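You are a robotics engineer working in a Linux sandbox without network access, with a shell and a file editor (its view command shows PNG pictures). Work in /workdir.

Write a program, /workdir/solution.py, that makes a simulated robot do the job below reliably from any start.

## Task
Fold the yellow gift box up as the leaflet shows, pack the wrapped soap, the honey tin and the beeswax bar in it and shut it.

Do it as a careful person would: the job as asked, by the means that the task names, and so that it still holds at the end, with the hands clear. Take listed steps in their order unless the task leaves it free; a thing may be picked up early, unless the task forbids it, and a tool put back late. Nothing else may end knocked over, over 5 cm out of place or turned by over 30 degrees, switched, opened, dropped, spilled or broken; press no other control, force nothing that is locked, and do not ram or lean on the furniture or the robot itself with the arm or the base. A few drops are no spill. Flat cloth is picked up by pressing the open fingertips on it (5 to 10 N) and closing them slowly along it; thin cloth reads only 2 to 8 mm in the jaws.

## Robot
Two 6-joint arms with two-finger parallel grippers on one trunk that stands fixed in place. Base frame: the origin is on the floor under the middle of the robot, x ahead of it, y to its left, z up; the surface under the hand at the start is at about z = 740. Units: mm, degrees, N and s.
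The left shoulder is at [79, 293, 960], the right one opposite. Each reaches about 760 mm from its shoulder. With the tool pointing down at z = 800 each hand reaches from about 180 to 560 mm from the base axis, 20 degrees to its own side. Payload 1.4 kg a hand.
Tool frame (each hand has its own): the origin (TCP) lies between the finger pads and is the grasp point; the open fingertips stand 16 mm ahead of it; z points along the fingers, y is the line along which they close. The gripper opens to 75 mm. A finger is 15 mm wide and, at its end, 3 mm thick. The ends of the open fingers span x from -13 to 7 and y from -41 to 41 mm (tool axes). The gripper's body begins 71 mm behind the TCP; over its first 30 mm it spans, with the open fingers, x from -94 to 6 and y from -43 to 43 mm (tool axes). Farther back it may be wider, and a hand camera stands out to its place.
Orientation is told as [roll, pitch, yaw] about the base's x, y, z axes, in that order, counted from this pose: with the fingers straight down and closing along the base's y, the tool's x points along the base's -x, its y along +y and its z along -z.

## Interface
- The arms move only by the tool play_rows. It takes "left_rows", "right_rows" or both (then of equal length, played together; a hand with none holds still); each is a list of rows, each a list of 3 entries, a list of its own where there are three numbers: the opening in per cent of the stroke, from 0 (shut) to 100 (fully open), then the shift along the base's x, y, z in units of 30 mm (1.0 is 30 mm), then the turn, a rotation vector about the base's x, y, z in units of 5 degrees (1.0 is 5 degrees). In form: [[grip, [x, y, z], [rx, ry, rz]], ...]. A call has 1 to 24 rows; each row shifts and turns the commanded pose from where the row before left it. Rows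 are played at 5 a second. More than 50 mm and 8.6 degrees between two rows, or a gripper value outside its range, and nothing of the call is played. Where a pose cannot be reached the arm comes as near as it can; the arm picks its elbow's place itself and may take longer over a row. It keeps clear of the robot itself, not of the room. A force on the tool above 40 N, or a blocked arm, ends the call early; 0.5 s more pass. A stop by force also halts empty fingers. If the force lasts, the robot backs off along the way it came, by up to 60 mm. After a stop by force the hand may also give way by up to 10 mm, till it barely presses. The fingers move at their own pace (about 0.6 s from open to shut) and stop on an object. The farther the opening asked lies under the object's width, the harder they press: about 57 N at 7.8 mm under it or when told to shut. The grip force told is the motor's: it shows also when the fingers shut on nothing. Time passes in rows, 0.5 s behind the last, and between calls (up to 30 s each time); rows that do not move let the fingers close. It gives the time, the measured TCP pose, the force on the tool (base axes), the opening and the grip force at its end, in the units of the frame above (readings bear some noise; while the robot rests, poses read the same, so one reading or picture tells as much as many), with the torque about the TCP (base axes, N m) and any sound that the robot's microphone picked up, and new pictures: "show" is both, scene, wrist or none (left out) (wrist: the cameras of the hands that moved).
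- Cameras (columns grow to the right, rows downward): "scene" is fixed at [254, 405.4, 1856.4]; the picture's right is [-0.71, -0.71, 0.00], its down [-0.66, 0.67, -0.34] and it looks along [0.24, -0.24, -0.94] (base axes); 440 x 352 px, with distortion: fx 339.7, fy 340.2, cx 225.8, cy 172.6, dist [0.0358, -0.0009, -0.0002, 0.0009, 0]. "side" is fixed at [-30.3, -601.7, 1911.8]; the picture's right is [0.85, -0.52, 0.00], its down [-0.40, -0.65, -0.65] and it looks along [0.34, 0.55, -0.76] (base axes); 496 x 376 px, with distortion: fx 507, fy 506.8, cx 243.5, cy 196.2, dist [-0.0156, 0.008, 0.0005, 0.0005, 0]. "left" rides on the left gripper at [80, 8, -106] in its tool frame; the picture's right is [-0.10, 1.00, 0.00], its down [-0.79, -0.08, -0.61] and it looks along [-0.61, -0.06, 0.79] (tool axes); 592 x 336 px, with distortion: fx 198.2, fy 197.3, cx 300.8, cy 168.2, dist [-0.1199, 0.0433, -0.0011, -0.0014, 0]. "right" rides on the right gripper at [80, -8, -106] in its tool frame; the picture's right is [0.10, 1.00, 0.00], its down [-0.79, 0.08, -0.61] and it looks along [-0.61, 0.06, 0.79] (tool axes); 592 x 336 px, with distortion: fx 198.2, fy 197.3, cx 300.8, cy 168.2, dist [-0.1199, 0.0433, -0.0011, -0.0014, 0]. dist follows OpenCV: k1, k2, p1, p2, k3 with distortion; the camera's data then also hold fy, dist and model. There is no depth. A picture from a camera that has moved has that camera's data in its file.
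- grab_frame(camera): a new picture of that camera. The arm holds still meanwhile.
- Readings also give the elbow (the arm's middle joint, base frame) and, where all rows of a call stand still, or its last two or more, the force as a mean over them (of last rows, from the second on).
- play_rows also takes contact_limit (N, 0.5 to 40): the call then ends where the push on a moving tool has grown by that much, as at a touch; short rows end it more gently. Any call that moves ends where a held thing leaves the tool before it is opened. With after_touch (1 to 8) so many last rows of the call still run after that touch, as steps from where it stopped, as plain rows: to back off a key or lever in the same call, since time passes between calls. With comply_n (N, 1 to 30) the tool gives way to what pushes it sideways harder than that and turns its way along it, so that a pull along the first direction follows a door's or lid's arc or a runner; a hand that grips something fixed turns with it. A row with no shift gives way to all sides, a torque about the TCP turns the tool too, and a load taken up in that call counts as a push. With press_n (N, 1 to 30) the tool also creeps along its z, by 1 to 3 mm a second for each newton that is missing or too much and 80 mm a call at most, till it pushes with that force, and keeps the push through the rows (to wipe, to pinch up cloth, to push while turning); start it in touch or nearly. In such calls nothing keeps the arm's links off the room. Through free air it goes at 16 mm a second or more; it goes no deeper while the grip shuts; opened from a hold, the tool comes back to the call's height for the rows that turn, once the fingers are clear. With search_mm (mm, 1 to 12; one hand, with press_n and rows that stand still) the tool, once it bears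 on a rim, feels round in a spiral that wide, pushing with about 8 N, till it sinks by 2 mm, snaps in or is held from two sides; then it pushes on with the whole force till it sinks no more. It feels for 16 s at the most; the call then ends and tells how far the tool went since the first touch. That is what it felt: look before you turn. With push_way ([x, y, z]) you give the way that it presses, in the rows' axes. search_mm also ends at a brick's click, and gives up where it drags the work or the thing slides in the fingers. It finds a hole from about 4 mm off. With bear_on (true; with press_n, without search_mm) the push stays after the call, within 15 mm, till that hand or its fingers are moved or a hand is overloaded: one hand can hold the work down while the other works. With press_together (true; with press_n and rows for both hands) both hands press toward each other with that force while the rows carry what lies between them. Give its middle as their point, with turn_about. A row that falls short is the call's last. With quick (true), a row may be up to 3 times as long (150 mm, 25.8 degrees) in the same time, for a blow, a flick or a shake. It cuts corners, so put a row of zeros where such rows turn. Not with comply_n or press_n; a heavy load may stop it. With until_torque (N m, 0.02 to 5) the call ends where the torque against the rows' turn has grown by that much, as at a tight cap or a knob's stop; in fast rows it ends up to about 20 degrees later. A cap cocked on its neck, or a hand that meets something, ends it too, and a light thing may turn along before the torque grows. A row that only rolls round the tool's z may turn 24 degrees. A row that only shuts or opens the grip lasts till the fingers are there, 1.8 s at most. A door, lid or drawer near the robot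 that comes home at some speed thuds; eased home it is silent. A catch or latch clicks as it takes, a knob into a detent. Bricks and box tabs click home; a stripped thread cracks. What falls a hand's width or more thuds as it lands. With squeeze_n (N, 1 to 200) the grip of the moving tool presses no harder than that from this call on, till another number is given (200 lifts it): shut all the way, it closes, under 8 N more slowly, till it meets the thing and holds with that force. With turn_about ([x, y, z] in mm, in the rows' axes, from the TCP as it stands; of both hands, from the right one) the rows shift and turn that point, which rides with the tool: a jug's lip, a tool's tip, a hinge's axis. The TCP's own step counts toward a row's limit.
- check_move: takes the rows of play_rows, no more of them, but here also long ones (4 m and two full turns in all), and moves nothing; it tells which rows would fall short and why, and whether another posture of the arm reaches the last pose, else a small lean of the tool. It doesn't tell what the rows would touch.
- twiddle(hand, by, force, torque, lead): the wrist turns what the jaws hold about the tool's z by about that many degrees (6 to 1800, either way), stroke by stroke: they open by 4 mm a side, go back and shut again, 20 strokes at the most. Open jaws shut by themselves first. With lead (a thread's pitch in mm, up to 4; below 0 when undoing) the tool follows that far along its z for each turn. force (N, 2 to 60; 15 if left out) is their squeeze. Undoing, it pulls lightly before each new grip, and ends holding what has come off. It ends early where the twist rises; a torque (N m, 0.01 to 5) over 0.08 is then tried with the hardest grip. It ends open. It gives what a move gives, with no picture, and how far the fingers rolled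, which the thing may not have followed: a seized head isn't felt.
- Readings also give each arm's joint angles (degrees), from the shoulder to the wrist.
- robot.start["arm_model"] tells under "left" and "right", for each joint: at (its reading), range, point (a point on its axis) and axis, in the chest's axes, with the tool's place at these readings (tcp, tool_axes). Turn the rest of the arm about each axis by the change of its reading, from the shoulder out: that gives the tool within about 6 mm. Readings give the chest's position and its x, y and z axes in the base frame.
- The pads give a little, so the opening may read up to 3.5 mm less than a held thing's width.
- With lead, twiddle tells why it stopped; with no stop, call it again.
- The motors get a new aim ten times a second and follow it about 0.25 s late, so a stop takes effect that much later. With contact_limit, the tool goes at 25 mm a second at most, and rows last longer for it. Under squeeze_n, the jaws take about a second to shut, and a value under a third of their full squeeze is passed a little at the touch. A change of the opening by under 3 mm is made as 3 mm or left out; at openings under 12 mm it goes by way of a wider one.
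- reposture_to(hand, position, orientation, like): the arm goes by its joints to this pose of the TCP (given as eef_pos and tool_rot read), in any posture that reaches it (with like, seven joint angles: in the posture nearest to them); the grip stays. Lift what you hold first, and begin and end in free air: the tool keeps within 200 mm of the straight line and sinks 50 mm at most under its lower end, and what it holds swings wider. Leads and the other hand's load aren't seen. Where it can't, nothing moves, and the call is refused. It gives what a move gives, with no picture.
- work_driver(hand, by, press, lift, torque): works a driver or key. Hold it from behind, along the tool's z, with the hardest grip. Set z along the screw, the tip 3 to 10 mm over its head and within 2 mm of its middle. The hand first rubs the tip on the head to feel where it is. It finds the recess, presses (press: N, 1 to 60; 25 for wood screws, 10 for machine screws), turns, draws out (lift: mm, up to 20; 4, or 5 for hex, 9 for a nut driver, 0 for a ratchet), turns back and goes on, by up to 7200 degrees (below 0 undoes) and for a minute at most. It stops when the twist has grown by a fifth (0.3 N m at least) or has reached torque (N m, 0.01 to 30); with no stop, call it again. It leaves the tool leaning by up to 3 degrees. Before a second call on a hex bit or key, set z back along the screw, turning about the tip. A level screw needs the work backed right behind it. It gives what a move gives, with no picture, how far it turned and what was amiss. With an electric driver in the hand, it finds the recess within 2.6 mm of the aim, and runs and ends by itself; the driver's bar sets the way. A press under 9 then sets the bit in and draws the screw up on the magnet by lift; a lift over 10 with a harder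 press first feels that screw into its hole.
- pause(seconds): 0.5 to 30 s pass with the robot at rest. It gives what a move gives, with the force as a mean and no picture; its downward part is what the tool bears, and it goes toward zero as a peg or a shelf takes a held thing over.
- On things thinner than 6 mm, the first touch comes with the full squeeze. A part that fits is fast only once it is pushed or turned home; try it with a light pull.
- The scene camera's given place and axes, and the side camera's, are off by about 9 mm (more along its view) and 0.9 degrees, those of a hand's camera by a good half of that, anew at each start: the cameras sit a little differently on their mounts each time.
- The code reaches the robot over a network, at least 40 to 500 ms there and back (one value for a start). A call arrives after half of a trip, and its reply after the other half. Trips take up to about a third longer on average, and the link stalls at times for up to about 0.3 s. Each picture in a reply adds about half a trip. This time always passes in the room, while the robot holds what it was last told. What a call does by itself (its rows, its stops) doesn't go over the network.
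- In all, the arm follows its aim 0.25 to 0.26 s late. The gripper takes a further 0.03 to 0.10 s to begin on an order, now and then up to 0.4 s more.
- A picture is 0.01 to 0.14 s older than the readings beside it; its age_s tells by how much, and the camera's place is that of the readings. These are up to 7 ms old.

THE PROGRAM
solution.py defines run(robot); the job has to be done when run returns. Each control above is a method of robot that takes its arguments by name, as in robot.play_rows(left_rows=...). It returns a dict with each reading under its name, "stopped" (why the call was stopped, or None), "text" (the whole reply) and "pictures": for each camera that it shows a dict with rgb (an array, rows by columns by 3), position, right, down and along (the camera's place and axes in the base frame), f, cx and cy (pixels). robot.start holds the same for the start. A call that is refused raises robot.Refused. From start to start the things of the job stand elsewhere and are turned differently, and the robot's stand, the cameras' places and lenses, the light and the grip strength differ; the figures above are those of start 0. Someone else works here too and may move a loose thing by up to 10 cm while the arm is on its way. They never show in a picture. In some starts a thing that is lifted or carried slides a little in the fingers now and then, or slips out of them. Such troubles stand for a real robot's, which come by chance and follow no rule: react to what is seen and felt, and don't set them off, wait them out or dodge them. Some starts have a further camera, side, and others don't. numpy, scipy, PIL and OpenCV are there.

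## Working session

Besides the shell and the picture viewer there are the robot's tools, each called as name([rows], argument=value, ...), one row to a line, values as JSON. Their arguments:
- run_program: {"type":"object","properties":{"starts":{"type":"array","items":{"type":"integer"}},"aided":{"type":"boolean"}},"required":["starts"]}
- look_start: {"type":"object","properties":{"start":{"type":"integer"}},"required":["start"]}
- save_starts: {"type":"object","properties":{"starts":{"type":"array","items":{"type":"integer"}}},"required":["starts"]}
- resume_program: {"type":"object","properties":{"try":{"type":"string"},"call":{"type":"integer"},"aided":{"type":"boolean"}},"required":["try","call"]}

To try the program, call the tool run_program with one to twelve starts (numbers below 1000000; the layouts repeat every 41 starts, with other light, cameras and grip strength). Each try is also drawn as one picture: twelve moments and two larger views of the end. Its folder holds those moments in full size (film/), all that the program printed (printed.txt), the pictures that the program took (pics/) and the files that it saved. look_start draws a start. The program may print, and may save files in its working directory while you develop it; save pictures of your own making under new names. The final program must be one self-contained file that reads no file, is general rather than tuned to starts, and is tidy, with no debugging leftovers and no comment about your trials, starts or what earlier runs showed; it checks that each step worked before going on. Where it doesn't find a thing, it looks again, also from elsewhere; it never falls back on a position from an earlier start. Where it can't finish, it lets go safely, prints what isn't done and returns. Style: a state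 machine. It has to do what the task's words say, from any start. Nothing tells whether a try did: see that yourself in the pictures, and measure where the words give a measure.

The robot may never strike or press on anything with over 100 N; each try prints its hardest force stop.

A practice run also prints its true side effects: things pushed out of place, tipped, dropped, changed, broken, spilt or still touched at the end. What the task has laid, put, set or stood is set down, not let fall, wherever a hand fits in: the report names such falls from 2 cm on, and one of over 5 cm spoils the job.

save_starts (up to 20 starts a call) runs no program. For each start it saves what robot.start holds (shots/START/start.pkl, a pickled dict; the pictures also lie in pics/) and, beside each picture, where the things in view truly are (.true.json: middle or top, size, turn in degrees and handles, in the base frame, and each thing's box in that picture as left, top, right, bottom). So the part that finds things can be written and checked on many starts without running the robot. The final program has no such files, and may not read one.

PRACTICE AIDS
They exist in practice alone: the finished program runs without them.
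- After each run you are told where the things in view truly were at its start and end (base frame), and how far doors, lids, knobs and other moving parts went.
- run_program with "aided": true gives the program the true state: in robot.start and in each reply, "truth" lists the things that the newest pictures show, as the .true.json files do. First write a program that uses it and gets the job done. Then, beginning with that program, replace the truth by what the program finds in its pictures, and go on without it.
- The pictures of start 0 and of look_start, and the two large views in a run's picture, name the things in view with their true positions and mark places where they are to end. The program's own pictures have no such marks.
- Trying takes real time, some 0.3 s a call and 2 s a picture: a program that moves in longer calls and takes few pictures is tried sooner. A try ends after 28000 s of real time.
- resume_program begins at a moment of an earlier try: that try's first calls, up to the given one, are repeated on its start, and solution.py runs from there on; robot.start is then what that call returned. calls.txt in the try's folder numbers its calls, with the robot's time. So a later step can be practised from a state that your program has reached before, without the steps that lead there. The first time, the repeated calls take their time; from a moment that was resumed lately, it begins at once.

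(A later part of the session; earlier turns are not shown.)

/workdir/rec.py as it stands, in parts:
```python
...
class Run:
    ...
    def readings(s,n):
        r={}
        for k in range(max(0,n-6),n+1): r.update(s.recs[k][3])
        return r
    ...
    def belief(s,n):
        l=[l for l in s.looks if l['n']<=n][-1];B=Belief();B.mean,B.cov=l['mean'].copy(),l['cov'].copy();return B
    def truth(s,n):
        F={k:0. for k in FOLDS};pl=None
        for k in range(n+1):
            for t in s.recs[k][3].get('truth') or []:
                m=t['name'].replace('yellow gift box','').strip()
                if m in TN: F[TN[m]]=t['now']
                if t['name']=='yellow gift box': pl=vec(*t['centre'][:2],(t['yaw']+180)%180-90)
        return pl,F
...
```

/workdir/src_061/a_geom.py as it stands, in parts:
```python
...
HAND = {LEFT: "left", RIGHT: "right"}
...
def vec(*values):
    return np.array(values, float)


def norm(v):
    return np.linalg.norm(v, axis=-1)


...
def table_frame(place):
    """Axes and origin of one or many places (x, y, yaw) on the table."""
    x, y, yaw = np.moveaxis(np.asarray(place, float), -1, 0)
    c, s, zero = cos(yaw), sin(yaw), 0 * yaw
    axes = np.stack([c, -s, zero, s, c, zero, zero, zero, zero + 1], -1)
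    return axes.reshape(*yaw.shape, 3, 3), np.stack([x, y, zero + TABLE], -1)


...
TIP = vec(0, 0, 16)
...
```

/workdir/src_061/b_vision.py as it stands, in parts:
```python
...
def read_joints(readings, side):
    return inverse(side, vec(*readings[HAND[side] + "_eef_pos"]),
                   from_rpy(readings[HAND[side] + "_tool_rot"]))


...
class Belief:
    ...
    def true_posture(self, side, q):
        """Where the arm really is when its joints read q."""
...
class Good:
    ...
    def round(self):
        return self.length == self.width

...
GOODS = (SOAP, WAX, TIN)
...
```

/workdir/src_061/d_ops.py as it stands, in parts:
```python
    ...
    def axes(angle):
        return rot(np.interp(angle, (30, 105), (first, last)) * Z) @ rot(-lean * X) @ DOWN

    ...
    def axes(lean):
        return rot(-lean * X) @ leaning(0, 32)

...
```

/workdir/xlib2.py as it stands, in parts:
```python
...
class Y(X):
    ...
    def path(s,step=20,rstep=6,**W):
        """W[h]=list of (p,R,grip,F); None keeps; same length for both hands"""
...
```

```bash
cd /workdir && cat > d21.py <<'E'
from rec import *
for d in sorted(glob.glob('runs/0[56][0189]_start*')):
    if not os.path.exists(d+'/record.pkl'): continue
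    R=Run(d[5:]);cmd={}
    for n,c,a,r in R.recs:
        for side,h in HAND.items():
            if n==0: cmd[side]=vec(*r[h+'_eef_pos'])
            if c=='play_rows':
                for g,s,w in a.get(h+'_rows',[]): cmd[side]=cmd[side]+30*vec(*s)
            if a.get('hand')==h: cmd[side]=vec(*r[h+'_eef_pos'])
        if r.get('stopped') or 'out of reach' in r.get('text',''):
            for side,h in HAND.items():
                if h+'_rows' not in a:
                    e=norm(cmd[side]-R.readings(n)[h+'_eef_pos'])
                    if e>7: print(d[5:],n,'idle',h,'err %.0f'%e,(r['stopped'] or 'reach')[-90:-45],[np.round(R.readings(k)[h+'_wrist_force'][2]) for k in range(n-2,min(n+3,len(R.recs)))],[R.recs[k][2].keys() & {'left_rows','right_rows'} for k in range(n+1,min(n+3,len(R.recs)))])
                if h+'_rows' in a or r['stopped']: cmd[side]=vec(*R.readings(n)[h+'_eef_pos'])
E
python3 d21.py; grep -n "berth" src/*.py | head; grep -n "Good(" src/*.py; grep -n '"tuck"' src/a_geom.py; for s in 30 12 37; do n=$(grep -m1 "TROUBLE.*held" runs/061_start$s/log.txt | awk '{print $1}'); awk -v n=$n '$1>=n-6 && $1<n+3' runs/061_start$s/trace.txt | cut -c1-190;  awk -v n=$n '$1>n+3 && $1<n+45' runs/061_start$s/log.txt | grep -E "goods|pick" | head -3 | cut -c1-190; done
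```

```text
058_start30 235 idle right err 47 pped in row 5 (left hand): the arm was blocke [np.float64(5.0), np.float64(7.0), np.float64(0.0), np.float64(1.0), np.float64(-0.0)] [{'left_rows'}, {'left_rows'}]
059_start11 343 idle left err 87  10 (right hand): the held thing left the too [np.float64(14.0), np.float64(14.0), np.float64(1.0), np.float64(0.0), np.float64(0.0)] [{'right_rows'}, {'right_rows'}]
059_start25 74 idle right err 103  [np.float64(1.0), np.float64(14.0), np.float64(14.0), np.float64(-0.0), np.float64(0.0)] [{'right_rows'}, {'right_rows'}]
059_start25 91 idle right err 103  [np.float64(0.0), np.float64(15.0), np.float64(14.0), np.float64(2.0), np.float64(-2.0)] [{'right_rows'}, {'right_rows'}]
src/b_vision.py:361:    berth: tuple
src/e_job.py:742:        tasks = [Task(RIGHT, set_good(g, vec(*g.berth), PACKING_GRASP, PACK_HEIGHT)) for g in GOODS]
src/e_job.py:756:        self.put(RIGHT, set_good(good, vec(*good.berth), PACKING_GRASP, PACK_HEIGHT), None)
src/b_vision.py:373:SOAP = Good("wrapped soap", 78, 48, 17, (4, -21, CARD))
src/b_vision.py:374:WAX = Good("beeswax bar", 75, 34, 16, (4, 29, CARD))
src/b_vision.py:375:TIN = Good("honey tin", 56, 56, 18, (4, -16, CARD + SOAP.height))
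277:        "tuck": Panel("lid", (224, 0), (1, 0), both([(224, 73.5), (277, 71), (287, 63), (291, 52)])),
268 428.1   goods ['right'] [('soap', array([ 562., -240.,   24.]), array([1.5, 6. , 1.7]))]
268 428.1   pick wrapped soap right [ 561.5 -240.    23.7] ((30, 0),) true [[560.0, -246.0, 756.0], 22.0]
269 430.0  play_ R5       g32.0/75.0  
270 430.0   goods ['right'] [('soap', array([ 563., -242.,   23.]), array([2.8, 3.9, 1. ]))]
271 431.5  play_ R3       g32.0/75.0  
272 432.6  play_ R2       g32.0/75.0  
273 434.8  play_ R1 28    g32.0/47.4  
274 437.3  play_ R4       g32.0/12.4  stopped in row 4 (right hand): the held thing left the tool; the commanded pose is now the measured one
274 437.3 TROUBLE a move was cut short: stopped in row 4 (right hand): the held thing left the tool; the commanded pose is now the measured one ['pack', 'f', 'pick', 'follow', 'follow', 'flu
275 438.7  play_ R2       g32.0/36.1  
276 440.6  play_ R6 200   g32.0/36.1  
288 450.8   goods ['scene', 'side'] [('soap', array([ 560., -242.,   25.]), array([ 0.9,  2. , -0.3])), (' tin', array([ 635., -408.,  157.]), array([ -0.5,  -0.9, -47.9]))]
290 454.7   goods ['right'] [('soap', array([ 560., -239.,   25.]), array([1.1, 4.9, 0.1]))]
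290 454.7   pick wrapped soap right [ 560.1 -239.1   25.1] ((30, 0),) true [[559.0, -244.0, 756.0], 25.0]
301 552.7  play_ R3       g31.8/74.6  
302 553.6  play_ R1       g31.8/74.6  
303 554.6  play_ R1       g31.8/74.6  
304 555.8  play_ R2       g31.8/74.6  
305 557.8  play_ R1 28    g31.8/47.8  
306 559.4  play_ R4       g31.8/47.8  
307 561.6  play_ R18      g31.8/17.8  stopped in row 4 (right hand): the held thing left the tool; the commanded pose is now the measured one
307 561.6 TROUBLE a move was cut short: stopped in row 4 (right hand): the held thing left the tool; the commanded pose is now the measured one ['pack', 'put', 'go_to', 'travel', 'swing', 'p
308 563.2  play_ R4       g31.8/0.0  
309 564.8  play_ R4       g31.8/0.0  
322 578.7   goods ['scene', 'side'] [('soap', array([ 618., -224.,   28.]), array([-1.2,  4.6,  0.2])), (' tin', array([ 474., -162.,  125.]), array([-5.1,  0.6, 58.4]))]
324 583.4   goods ['right'] [('soap', array([ 619., -225.,   27.]), array([ 0.1,  3.7, -1. ]))]
324 583.4   pick wrapped soap right [ 619.1 -225.3   27. ] ((30, 0),) true [[619.0, -229.0, 756.0], -152.0]
319 523.4   goods ['right'] [('soap', array([ 539., -240.,   89.]), array([-2.5, -3.5, -1.1]))]
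320 524.8  play_ R3       g31.9/75.0  
321 525.5  play_ R1       g31.9/75.0  
322 526.3  play_ R1       g31.9/75.0  
323 527.3  play_ R2       g31.9/75.0  
324 529.5  play_ R1 28    g31.9/47.3  
325 532.1  play_ R4       g31.9/16.2  stopped in row 4 (right hand): the held thing left the tool; the commanded pose is now the measured one
325 532.1 TROUBLE a move was cut short: stopped in row 4 (right hand): the held thing left the tool; the commanded pose is now the measured one ['pack', 'f', 'pick', 'follow', 'follow', 'flu
326 533.2  play_ R2       g31.9/0.0  stopped in row 1 (right hand): the held thing left the tool; the commanded pose is now the measured one
327 534.4  play_ R3       g31.9/40.0  
339 544.9   goods ['scene', 'side'] [('soap', array([ 539., -240.,   87.]), array([-1.5, -9.3, -1.1])), (' tin', array([ 458., -309.,  102.]), array([-2.5, -6.6, -7.6]))]
341 548.4   goods ['right'] [('soap', array([ 540., -235.,   88.]), array([-1.3, -4.2, -0.3]))]
341 548.4   pick wrapped soap right [ 539.7 -235.2   87.7] ((30, 0),) true [[541.0, -231.0, 756.0], 88.0]
```

```bash
cd /workdir && cat > d22.py <<'E'
from rec import *
# where each good truly sits in the hand (along its length), after the grip and before the release
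for d in sorted(glob.glob('runs/%s_start*'%sys.argv[1])):
    R=Run(d[5:]);T={};s='';last=None
    for n,c,a,r in R.recs:
        for t in r.get('truth') or []: T[t['name']]=t
        if c!='play_rows' or 'right_rows' not in a: continue
        g=r['right_finger_gap'];good=[G for G in GOODS if abs(g-G.width+.5)<2 and r['right_gripper_force']>15]
        if good:
            G=good[0];B=R.belief(n);A=B.true_posture(-1,read_joints(R.readings(n),-1));tip=A.tcp+A.axes@TIP
            u=A.axes[:,2]*vec(1,1,0);u/=norm(u)+1e-9;t=T[G.name];e=(vec(*t['centre'])-tip)@u;pl=R.truth(n)[0];ax,o=table_frame(B.place)
            new=(G.name[-4:],e,t.get('tilt'),((tip-o)@ax)[0],(vec(*(B.place-pl)[:2],0)@ax)[0])
            if not last: s+=' | %s %.0f'%new[:2]
            last=new
        elif last: s+='>%.0f t%s x%.0f db%.0f'%last[1:];last=None
    print(d[14:],s)
E
python3 d22.py 061; sed -n 352,440p src/b_vision.py
```

```text
1  |  bar -15>-18 t1 x13 db4 | soap -16>-18 t0 x10 db1 |  tin -10>-18 t0 x15 db0
12  |  bar -8>-3 t0 x12 db-10 | soap -17>-15 t0 x118 db-8 | soap -9>-9 t1 x112 db-8 | soap -9>-10 t0 x8 db-7 |  tin -12>-4 t0 x11 db-9
13  |  bar -5>-8 t0 x10 db-6 | soap -9>-9 t0 x9 db-8 |  tin -8>-6 t0 x13 db-7
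16  |  bar -18>-20 t2 x13 db5 | soap -23>-22 t3 x12 db7 |  tin -10>-17 t0 x10 db8
26  |  bar -18>-17 t2 x-3 db-13 |  bar -5>-10 t1 x8 db4 | soap -7>-12 t1 x10 db3 |  tin -10>-9 t1 x-29 db3 |  tin -4>-9 t1 x12 db3
28  |  bar -12>-13 t1 x9 db1 | soap -24>-19 t1 x38 db-2 | soap -6>-12 t1 x9 db-3 |  tin -8>-12 t1 x9 db-2
29  |  bar -12>-17 t0 x9 db6 | soap -13>-16 t1 x12 db1 |  tin -11>-16 t0 x12 db2
30  |  bar -4>-4 t0 x13 db-4 | soap -11>-11 t0 x-88 db-4 | soap -10>-10 t0 x9 db-4 |  tin -6>-5 t1 x12 db-5
37  |  bar -14>-8 t1 x11 db-4 | soap -27>-14 t0 x-109 db-4 | soap -3>-3 t0 x-113 db-4 | soap -4>-8 t1 x10 db-5 |  tin -16>-7 t0 x11 db-5
38  |  bar -13>-18 t1 x7 db10 | soap -25>-30 t0 x-32 db10 | soap -20>-19 t0 x10 db7 |  tin -16>-19 t0 x10 db7
5  |  bar -6>-15 t1 x10 db5 | soap -10>-17 t0 x9 db5 |  tin -6>-14 t1 x14 db5
7 


@dataclass(frozen=True)
class Good:
    """A thing to pack: its size, and where in the box's frame its underside goes."""
    name: str
    length: float
    width: float
    height: float
    berth: tuple

    @property
    def round(self):
        return self.length == self.width

    def shift(self, place, other):
        """How far the good's corners have come from one place to the other."""
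        x, y, turn = place - other
        return norm(vec(x, y, 0 if self.round else 0.6 * ((turn + 90) % 180 - 90)))


SOAP = Good("wrapped soap", 78, 48, 17, (4, -21, CARD))
WAX = Good("beeswax bar", 75, 34, 16, (4, 29, CARD))
TIN = Good("honey tin", 56, 56, 18, (4, -16, CARD + SOAP.height))
GOODS = (SOAP, WAX, TIN)
BOARD_SIZE = vec(130, 280, 8)
LEAFLET_SIZE = vec(430, 300, 275)


def blobs(mask):
    return [c[:, 0] for c in cv2.findContours(np.uint8(mask), cv2.RETR_LIST, cv2.CHAIN_APPROX_NONE)[0]]


def standing_out(good, view):
    """The colour map in which a good is brighter than its surroundings, and levels to cut it at."""
    if good is SOAP:
        return -view.warm, np.arange(-0.28, 0.06, 0.04)
    if good is WAX:
        return view.yellow, np.arange(0.31, 0.8, 0.05)
    return -view.yellow, np.arange(-0.46, -0.05, 0.04)


def looks_like(good, view, inside, ring):
    warm, yellow = view.warm[inside], view.yellow[inside]
    if good is SOAP:
        green = (warm < max(0.02, np.median(view.warm[ring]) - 0.22)) & (yellow > 0.15)
        return green.mean() > 0.12 and np.percentile(yellow, 10) < min(np.median(yellow[green]) - 0.1, 0.42)
    if good is WAX:
        return np.median(warm) > 0.33 * np.median(yellow) and np.median(view.light[inside]) > 0.45
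    return np.median(view.light[inside]) > 0.5 and np.percentile(view.warm[ring], 22) > np.median(warm) + 0.02


def spot_good(good, view, camera, support):
    """Each (misfit, place) at which a view shows something of a good's colour, shape and size."""
    image, levels = standing_out(good, view)
    height, spots = support + good.height * (1 if good.round else 0.5), []
    for contour in (c for level in levels for c in blobs(image > level) if 24 < len(c) < 600):
        if contour.min() < 1 or (contour.max(0) > np.flip(image.shape) - 2).any():
            continue
        hull = cv2.convexHull(contour)
        outline = np.float32(view.cast(camera, hull[:, 0], height)[:, :2])
        centre, size, yaw = cv2.minAreaRect(outline)
        yaw += 90 * (size[1] > size[0])
        ray = vec(*centre, height) - camera[1]
        pixel = norm(ray) / view.focal[0]
        if not (120 < centre[0] < 950 and abs(centre[1]) < 650) or norm(ray) > -2.2 * ray[2]:
            continue
        # Seen at a slant, a block's sides widen its outline; of the tin only the top is white.
        slant = -7 if good.round else np.abs(ray @ rot(yaw * Z))[:2] / -ray[2] * good.height
        misfit = norm((np.sort(size)[::-1] + pixel / 2 - vec(good.length, good.width) - slant) / (4 + pixel))
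        fill = cv2.contourArea(outline) / max(size[0] * size[1], 1)
        misfit += abs(fill - (0.79 if good.round else 0.93)) / 0.12
        if misfit > 2.5:
            continue
        inside = cv2.fillPoly(np.zeros(image.shape, np.uint8), [hull], 1)
        distance = cv2.distanceTransform(1 - inside, cv2.DIST_L2, 3) * pixel
        inside, ring = inside > 0, (distance > 2 + pixel) & (distance < 11 + pixel)
        if good.round and pixel < 1.6:      # from close by, the tin's gold rim shows round its label
            ring = (distance > 0) & (distance < 3 + pixel)
        contrast = np.median(image[inside]) - np.percentile(image[ring], 65)
        if contrast > 0.09 and np.mean(view.yellow[ring] < 0.13) < 0.35 and looks_like(good, view, inside, ring):
            spots.append((misfit + 0.1 / contrast, vec(*centre, yaw)))
    return spots


def spot_board(view, camera, goods):
    """The place of the pale board, near the goods that have been seen."""
    if not goods:
        return None
```

```bash
cd /workdir && ls && wc -l src/* && cat src/c_motion.py
```

```text
__pycache__
all.sh
b.sh
body.py
body2.py
body3.py
build.py
c30.py
cal1.pkl
cal1.py
cal2.pkl
cal2.py
cal3.py
d1.py
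d10.py
d11.py
d12.py
d13.py
d14.py
d15.py
d16.py
d17.py
d18.py
d19.py
d2.py
d20.py
d21.py
d22.py
d3.py
d4.py
d5.py
d6.py
d7.py
d8.py
d9.py
dev.py
devtest.py
dry.py
dump0.py
e1.py
e10.py
e11.py
e12.py
e13.py
e14.py
e15.py
e16.py
e17.py
e18.py
e19.py
e2.py
e20.py
e21.py
e22.py
e23.py
e24.py
e25.py
e26.py
e27.py
e28.py
e3.py
e4.py
e5.py
e6.py
e7.py
e8.py
e9.py
ed.py
fing.pkl
fing.py
fr.py
g1.py
geo0.py
gv.py
handview.py
kin.py
lay.py
leaf.py
mk.sh
mont.py
o1.py
o2.py
o3.py
o4.py
o5.py
o6.py
o7.py
o8.py
outl.py
outl2.py
pics
reach.py
rec.py
runs
shots
slot.py
solution.py
src
src_058
src_061
start0
stiff.py
stub.py
sw.py
t1.py
t2.py
t3.py
t4.py
tp.py
tri.py
tv.py
v
v1.py
x1.py
xbox.py
xcal.py
xlib.py
xlib2.py
xops.py
xvec.py
   338 src/a_geom.py
   475 src/b_vision.py
   415 src/c_motion.py
   335 src/d_ops.py
   898 src/e_job.py
  2461 total


# ------------------------------------------------------------------------------------- motion

FULL_SQUEEZE = 200
MOST_GIVE = 92      # an arm that is aimed much farther beyond a contact counts as blocked
FLIP = vec(1, -1, 1)


@dataclass(frozen=True, eq=False)
class Move:
    """A goal for a hand: its `tip` at `point`, with these axes, pushing with `force`."""
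    point: np.ndarray
    axes: np.ndarray
    gap: float
    force: np.ndarray
    tip: np.ndarray
    squeeze: float = FULL_SQUEEZE
    stride: float = 22      # mm a row
    stage: str = "start"    # the part of its path that the move belongs to
    trim: float = None      # the hand is corrected if it ends farther off than this
    relax: bool = False     # corrections made under load are dropped
    dwell: float = 0
    expect: tuple = None    # the range in which the opening has to end
    within: float = None    # how near the tip has to come

    def then(self, point=None, axes=None, **changes):
        once = dict(trim=None, relax=False, dwell=0, expect=None, within=None)
        return replace(self, point=self.point if point is None else np.asarray(point, float),
                       axes=self.axes if axes is None else axes, **{**once, **changes})

    def moved(self, axes, shift):
        return replace(self, point=axes @ self.point + shift, axes=axes @ self.axes, force=axes @ self.force)

    def turned(self, vector, centre):
        turn = rot(vector)
        return self.then(turn @ (self.point - centre) + centre, turn @ self.axes)

    def mirrored(self):
        return replace(self, point=self.point * FLIP, axes=self.axes * np.outer(FLIP, FLIP),
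                       force=self.force * FLIP, tip=self.tip * FLIP)


class Path(list):
    """Moves in a row; each takes from the one before what it does not change."""

    @classmethod
    def start(cls, point, axes, gap, tip=TIP):
        return cls([Move(np.asarray(point, float), axes, gap, 0 * Z, tip)])

    def to(self, point=None, axes=None, **changes):
        self.append(self[-1].then(point, axes, **changes))
        return self

    def back(self, distance):
        return self.to(self[-1].point - distance * self[-1].axes[:, 2])

    def stage(self, *names):
        return Path(move for move in self if move.stage in names)

    def on(self, side):
        """A path that was written for the left hand, for the hand of this side."""
        return self if side == LEFT else Path(move.mirrored() for move in self)


def joints_at(belief, side, move, places):
    """The joint angles of a move at one or many places of its frame, with the force's share."""
    axes, origin = table_frame(places)
    point, tool = axes @ move.point + origin, axes @ move.axes
    q = belief.joints_for(side, point - tool @ move.tip, tool)
    if move.force.any():
        arm = Posture(side, q)
        give = np.degrees(arm.torques(point, axes @ move.force) / STIFFNESS)
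        q = q + give * np.minimum(1, MOST_GIVE / norm(Posture(side, q + give).tcp - arm.tcp))[..., None]
    return q


ON_TABLE = vec(0, 0, 0)


class Arm:
    """What an arm has been told. Its goal is kept in the frame ON_TABLE."""

    def __init__(self, side, readings):
        self.side, self.name = side, HAND[side]
        self.gap, self.squeeze = min(readings[self.name + "_finger_gap"], STROKE), FULL_SQUEEZE
        self.goal = None
        self.restart(read_joints(readings, side))

    def restart(self, q):
        self.aim, self.sent, self.lead, self.trim = q, q, np.zeros(6), np.zeros(6)

    def command(self, aim):
        """The joint angles to send for an aim: friction is led by as much as it holds back."""
        self.lead = np.clip(self.lead + (aim - self.aim) / 0.2, -1, 1)
        self.aim = aim
        return np.clip(aim + FRICTION * self.lead, LOWEST + 0.1, HIGHEST - 0.1)

    def shifts(self, postures):
        """Shift and turn of the tool from each posture to the next, from the last one sent."""
        tool = Posture(self.side, np.vstack([self.sent, postures]))
        turns = [rotvec(b @ a.T) for a, b in zip(tool.axes, tool.axes[1:])]
        return np.diff(tool.tcp, axis=0), np.array(turns)


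class Rig:
    """Moves the arms. Forces are made by aiming beyond the contact as far as the joints yield."""

    def __init__(self, robot, belief):
        self.robot, self.belief, self.readings = robot, belief, robot.start
        self.arms = {side: Arm(side, robot.start) for side in HAND}
        self.fixed_cameras = [name for name in ("scene", "side") if name in robot.start["pictures"]]
        self.clicks = 0

    def call(self, control, **arguments):
        try:
            reply = getattr(self.robot, control)(**arguments)
        except self.robot.Refused as refusal:
            raise Trouble(f"{control} was refused: {refusal}") from None
        self.readings = {**self.readings, **reply}
        self.clicks += any("heard" in line and "click" in line for line in reply["text"].splitlines())
        return reply

    def view(self, name):
        return View(name, self.call("grab_frame", camera=name)["pictures"][name], self.readings)

    def gap(self, side):
        return self.readings[HAND[side] + "_finger_gap"]

    def joints(self, side):
        return read_joints(self.readings, side)

    def measured(self, side, tip=TIP):
        """Where a hand really is, as a move in the frame ON_TABLE."""
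        arm = self.belief.true_posture(side, self.joints(side))
        return Move(arm.tcp + arm.axes @ tip - TABLE * Z, arm.axes, self.arms[side].gap, 0 * Z, tip,
                    self.arms[side].squeeze)

    def goal(self, side, place):
        """A hand's present goal in the frame at this place."""
        axes, origin = table_frame(place)
        return self.arms[side].goal.then(stride=22).moved(axes.T, axes.T @ (TABLE * Z - origin))

    def play(self, tracks, **options):
        """Plays each hand's (joint angles, opening) pairs, split where one row would be too long."""
        arms = [self.arms[side] for side in tracks]
        postures = [np.array([arm.command(q) for q, _ in tracks[arm.side]]) for arm in arms]
        lengths = [np.maximum(norm(shifts) / 47, norm(turns) / 8.2)
                   for shifts, turns in (arm.shifts(qs) for arm, qs in zip(arms, postures))]
        parts = np.floor(np.max(lengths, 0)).astype(int) + 1
        rows, sent = {}, {}
        for arm, qs in zip(arms, postures):
            before = np.vstack([arm.sent, qs[:-1]])
            sent[arm] = np.vstack([np.linspace(a, b, n + 1)[1:] for a, b, n in zip(before, qs, parts)])
            gaps = np.repeat([gap for _, gap in tracks[arm.side]], parts)
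            rows[arm] = [[float(np.clip(100 * gap / STROKE, 0, 100)), (shift / 30).round(5).tolist(),
                          (turn / 5).round(5).tolist()] for gap, shift, turn in zip(gaps, *arm.shifts(sent[arm]))]
        for first in range(0, parts.sum(), 24):
            reply = self.call("play_rows", **{arm.name + "_rows": rows[arm][first:first + 24] for arm in arms},
                              **options)
            for arm in arms:
                arm.sent, arm.gap = sent[arm][:first + 24][-1], rows[arm][:first + 24][-1][0] * STROKE / 100
            if reply["stopped"] or "out of reach" in reply["text"]:
                for arm in self.arms.values() if reply["stopped"] else arms:
                    arm.restart(self.joints(arm.side))
                    arm.goal = self.measured(arm.side)
                raise Trouble(f"a move was cut short: {reply['stopped'] or 'out of reach'}")

    def between(self, arm, move, count):
        """The joint angles on a straight way from an arm's goal to the next."""
        old, track = arm.goal, []
        for share in np.arange(1, count + 1) / count:
            mixed = {key: getattr(old, key) * (1 - share) + getattr(move, key) * share
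                     for key in ("point", "force", "tip")}
            q = joints_at(self.belief, arm.side, replace(move, axes=blend(old.axes, move.axes, share), **mixed),
                          ON_TABLE)
            if leeway(arm.side, q) < -3:
                raise Trouble(f"the {arm.name} hand cannot reach that far")
            track.append((q + arm.trim * (1 - share * move.relax), move.gap))
        arm.goal, arm.trim = move, arm.trim * (not move.relax)
        return track

    def correct(self, arm):
        """Aims again for what the arm has fallen short of its goal."""
        for _ in range(1 if arm.goal.trim > 2 else 2):
            if norm(self.measured(arm.side, arm.goal.tip).point - arm.goal.point) < arm.goal.trim:
                return
            wanted = joints_at(self.belief, arm.side, arm.goal.then(force=0 * Z), ON_TABLE)
            arm.trim = arm.trim + np.clip(0.8 * (wanted - self.joints(arm.side)), -5, 5)
            self.play({arm.side: self.between(arm, replace(arm.goal, relax=False), 1)})

    def follow(self, paths, place):
        """Takes one hand, or both in step, along paths that are given in the frame at this place."""
        axes, origin = table_frame(place)
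        arms = [self.arms[side] for side in paths]
        tracks, options = {side: [] for side in paths}, {}

        def flush():
            if tracks[arms[0].side]:
                self.play(tracks, **options)
            for track in (*tracks.values(), options):
                track.clear()

        def rest(count):
            for track in tracks.values():
                track += track[-1:] * count

        for moves in zip(*paths.values()):
            moves = [move.moved(axes, origin - TABLE * Z) for move in moves]
            first, move = arms[0], moves[0]
            if len(arms) == 1 and move.squeeze != first.squeeze:
                flush()
                options["squeeze_n"] = first.squeeze = move.squeeze
            if move.gap != first.goal.gap:
                rest(1)
            count = max(rows_between(arm.goal, goal) for arm, goal in zip(arms, moves))
            for arm, goal in zip(arms, moves):
                tracks[arm.side] += self.between(arm, goal, count)
            if move.trim:
                flush()
                self.correct(first)
            if move.dwell > 1 or (move.dwell and move.trim):
                flush()
                self.call("pause", seconds=max(move.dwell, 0.5))
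            else:
                rest(round(5 * move.dwell))
            if move.expect or move.within:
                flush()
                self.verify(first)
        flush()

    def verify(self, arm):
        goal, gap = arm.goal, self.gap(arm.side)
        if goal.expect and not goal.expect[0] <= gap <= goal.expect[1]:
            raise Trouble(f"the {arm.name} fingers are {gap:.1f} mm apart, not {goal.expect[0]} to {goal.expect[1]}")
        miss = norm(self.measured(arm.side, goal.tip).point - goal.point)
        if goal.within and miss > goal.within:
            raise Trouble(f"the {arm.name} hand has stopped {miss:.0f} mm short")

    def swing(self, side, route, gap):
        """Moves an arm by its joints through the postures of a route in free air."""
        arm, track = self.arms[side], []
        for a, b in zip([arm.aim, *route], route):
            shifts, turns = arm.shifts(np.linspace(a, b, 9))
            count = math.ceil(8 * max(norm(shifts[1:]).max() / 42, norm(turns[1:]).max() / 7.5, 0.01))
            track += list(np.linspace(a, b, count + 1)[1:])
        track.insert(-1, 0.7 * track[-1] + 0.3 * [arm.aim, *track][-2])
        arm.trim = np.zeros(6)
        self.play({side: [(q, arm.gap if k < 0.4 * (len(track) - 1) else gap) for k, q in enumerate(track)]})
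        tool = self.belief.true_posture(side, route[-1])
        arm.goal = Move(tool.tcp + tool.axes @ TIP - TABLE * Z, tool.axes, gap, 0 * Z, TIP, arm.squeeze)

    def resync(self, side):
        """In free air: makes the robot's commanded pose the one that the arm is at."""
        name, q = HAND[side], self.joints(side)
        self.call("reposture_to", hand=name, position=list(self.readings[name + "_eef_pos"]),
                  orientation=list(self.readings[name + "_tool_rot"]))
        self.arms[side].restart(q)
        self.arms[side].goal = self.measured(side)


def rows_between(old, new):
    shift = max(norm(new.point - old.point), norm(new.point - new.axes @ new.tip - old.point + old.axes @ old.tip))
    turn = norm(rotvec(new.axes @ old.axes.T))
    return max(1, math.ceil(max(shift, 3.5 * turn) / new.stride - 0.05), math.ceil(norm(new.force - old.force) / 4))


# ----------------------------------------------------------------------------------- planning

@dataclass
class Task:
    """A path for one hand, and the move at which the other hand stays meanwhile."""
    side: int
    path: list
    partner: Move = None


def grid(step, *spans):
    """Places within these spans of x, y and yaw, so many millimetres and half as many degrees apart."""
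    ranges = [np.arange(low, high + 1, step / share) for (low, high), share in zip(spans, (1, 1, 2))]
    return np.array(list(itertools.product(*ranges)))


PLACES, FINE_PLACES = (grid(step, (260, 560), (-40, 400), (-60, 60)) for step in (20, 10))
SHIFTS, NUDGES = (grid(10, (-40, 120), (-100, 100), (-turn, turn)) for turn in (0, 30))
FOOTING = np.array([(x, y, 0) for x in (-55, 55) for y in (-150, 150)], float)
FLAT_FOOTING = np.vstack([FOOTING, [(-135, -50, 0), (-135, 50, 0)]])


def apart(first, second):
    """The least distance between two sets of spheres."""
    (a, ra), (b, rb) = first, second
    squares = dot(a, a)[..., None] + dot(b, b)[..., None, :] - 2 * a @ np.swapaxes(b, -1, -2)
    return (np.sqrt(np.maximum(squares, 0)) - ra[:, None] - rb).min((-2, -1))


class Planner:
    """Finds places for the box at which the arms can work, and free ways for the arms."""

    def __init__(self, belief):
        self.belief, self.solids, self.table_edge = belief, {}, 0.0
        self.random = np.random.default_rng(0)

    def set_solid(self, name, corners):
        self.solids[name] = np.unique(ConvexHull(corners).equations.round(4), axis=0)

    def clearance(self, points, radii=0.0, skip=()):
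        """The least distance of spheres from the things that stand on the table."""
        least = np.full(points.shape[:-2], 200.0)
        for name, planes in self.solids.items():
            if name not in skip:
                least = np.minimum(least, ((points @ planes[:, :3].T + planes[:, 3]).max(-1) - radii).min(-1))
        return least

    def spheres(self, side, move, places):
        axes, origin = table_frame(places)
        tool = axes @ move.axes
        return Posture(side, inverse(side, axes @ move.point + origin - tool @ move.tip, tool)).spheres(move.gap)

    def leeway(self, side, move, places):
        moves = (move, move.then(force=0 * Z))[:1 + (norm(move.force) > 4)]
        return np.min([leeway(side, joints_at(self.belief, side, move, places)) for move in moves], 0)

    def box_clearance(self, folds, places):
        return self.clearance(placed(places, np.vstack(panel_points(folds, "rim"))[::2]))

    def comfort(self, places, tasks, shapes, footing, keep=80, cost=0.0):
        """For each place, how much room the tasks have there less the cost; -inf without room."""
        score = np.where(placed(places, footing)[..., 0].min(-1) >= self.table_edge, 12.0, -np.inf)
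        poses = [(task.side, move) for task in tasks for move in task.path]
        poses += [(-task.side, task.partner) for task in tasks if task.partner]
        alive = np.flatnonzero(score > 0)
        for side, move in poses[::5] + poses:
            score[alive] = np.minimum(score[alive], self.leeway(side, move, places[alive]))
            alive = alive[score[alive] > 1]
        room = np.min([self.box_clearance(folds, places[alive]) for folds in shapes] + [36 + 0 * alive], 0)
        best = np.argsort(-np.where(room > 6, (score - cost)[alive] + room / 4, -np.inf))[:keep]
        alive, room = alive[best], room[best]
        for task in tasks:
            partner = task.partner and self.spheres(-task.side, task.partner, places[alive])
            if partner:
                room = np.minimum(room, self.clearance(*partner))
            for move in task.path:
                spheres = self.spheres(task.side, move, places[alive])
                room = np.minimum(room, self.clearance(*spheres))
                if partner:
                    room = np.minimum(room, apart(spheres, partner) - 6)
        result = np.full(len(places), -np.inf)
        result[alive] = np.where(room > 6, score[alive] + room / 4, -np.inf)
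        return result - cost

    def comfort_here(self, tasks, shapes=(), footing=FOOTING):
        return self.comfort(self.belief.place[None], tasks, shapes, footing)[0]

    def carry_room(self, side, grip, legs):
        """Whether a hand can slide the box from place to place without touching anything."""
        way = np.vstack([np.linspace(a, b, 8) for a, b in zip(legs, legs[1:])])
        room = np.minimum(self.box_clearance(self.belief.folds, way), self.clearance(*self.spheres(side, grip, way)))
        return self.leeway(side, grip, way).min() > -1 and room.min() > min(room[0] - 3, 6)

    def station(self, side, grip, tasks, shapes, places, flat):
        """(score, places on the way): the best place for the tasks that this grip can slide the box to."""
        here = self.belief.place
        places, footing = np.vstack([here, places]), FLAT_FOOTING if flat else FOOTING
        cost = norm((places - here) * (1, 1, 3 + 3 * flat)) / 60 + 3 * (np.arange(len(places)) > 0)
        scores = self.comfort(places, [Task(side, [grip]), *tasks], shapes, footing, cost=cost)
        for index in np.argsort(-scores)[:min(12, np.isfinite(scores).sum())]:
            goal = places[index]
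            if index == 0:
                return scores[0], []
            shifts = [(0, 0, 0)] + [(x, y, 0) for x in (-60, 0, 60) for y in (-60, 0, 60)]
            for shift, turned in itertools.product(shifts, (0.5, 0, 1)):
                via = here + (goal - here) * (0.5, 0.5, turned) + shift
                on_table = placed(via, FOOTING)[:, 0].min() >= self.table_edge - 20
                if on_table and self.carry_room(side, grip, [here, via, goal]):
                    return scores[index], [via, goal]
        return -np.inf, None

    def route(self, side, start, goal, gap, other, load=0.0):
        """Postures that lead an arm from start to goal, clear of the box and of everything else."""
        card = cKDTree(placed(self.belief.place, np.vstack(panel_points(self.belief.folds, "cloud"))))

        def shortfall(routes):
            legs = np.linspace(routes[:, :-1], routes[:, 1:], 9, axis=2).reshape(len(routes), -1, 6)
            arm = self.belief.true_posture(side, legs)
            centres, radii = arm.spheres(gap)
            hand = centres[..., 8:, :]
            room = np.min([(card.query(hand, distance_upper_bound=80)[0] - radii[8:]).min(-1),
                           (centres[..., 2] - radii).min(-1) - TABLE, self.clearance(centres, radii),
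                           apart((centres, radii), other) - 20, 4 * leeway(side, legs) + 20], 0)
            if load:
                room = np.min([room, card.query(arm.tcp)[0] - load, self.clearance(arm.tcp[..., None, :], load),
                               arm.tcp[..., 2] - load - TABLE], 0)
            # Near its ends a route cannot have more room than the ends themselves.
            ends = [room[:, [k]] - 4 + 0.25 * norm(arm.tcp - arm.tcp[:, [k]]) for k in (0, -1)]
            return (np.minimum(np.minimum(*ends), 24) - room).max(1)

        def length(routes):
            return np.abs(np.diff(routes, axis=1)).max(2).sum(1)

        if shortfall(np.array([[start, goal]]))[0] <= 0:
            return [goal]
        heights = (40, 100, 180)
        routes = [[start, lifted(start + a * (goal - start), up), lifted(goal + b * (start - goal), down), goal]
                  for up, down in itertools.product(heights, heights) for a, b in ((0, 0), (0.3, 0.3))]
        routes = np.array(routes)
        for attempt in range(6):
            missing = shortfall(routes)
            order = np.argsort(length(routes) + 40 * np.maximum(missing, 0))
            if missing[order[0]] <= 2 * attempt:
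                return list(routes[order[0], 1:])
            parents = routes[np.resize(order[:5], 50)]
            parents[5:, 1:3] += self.random.normal(0, (10, 10, 14, 16, 16, 25), (45, 2, 6))
            routes = np.clip(parents, LOWEST, HIGHEST)
        raise Trouble(f"there is no free way for the {HAND[side]} arm")
```

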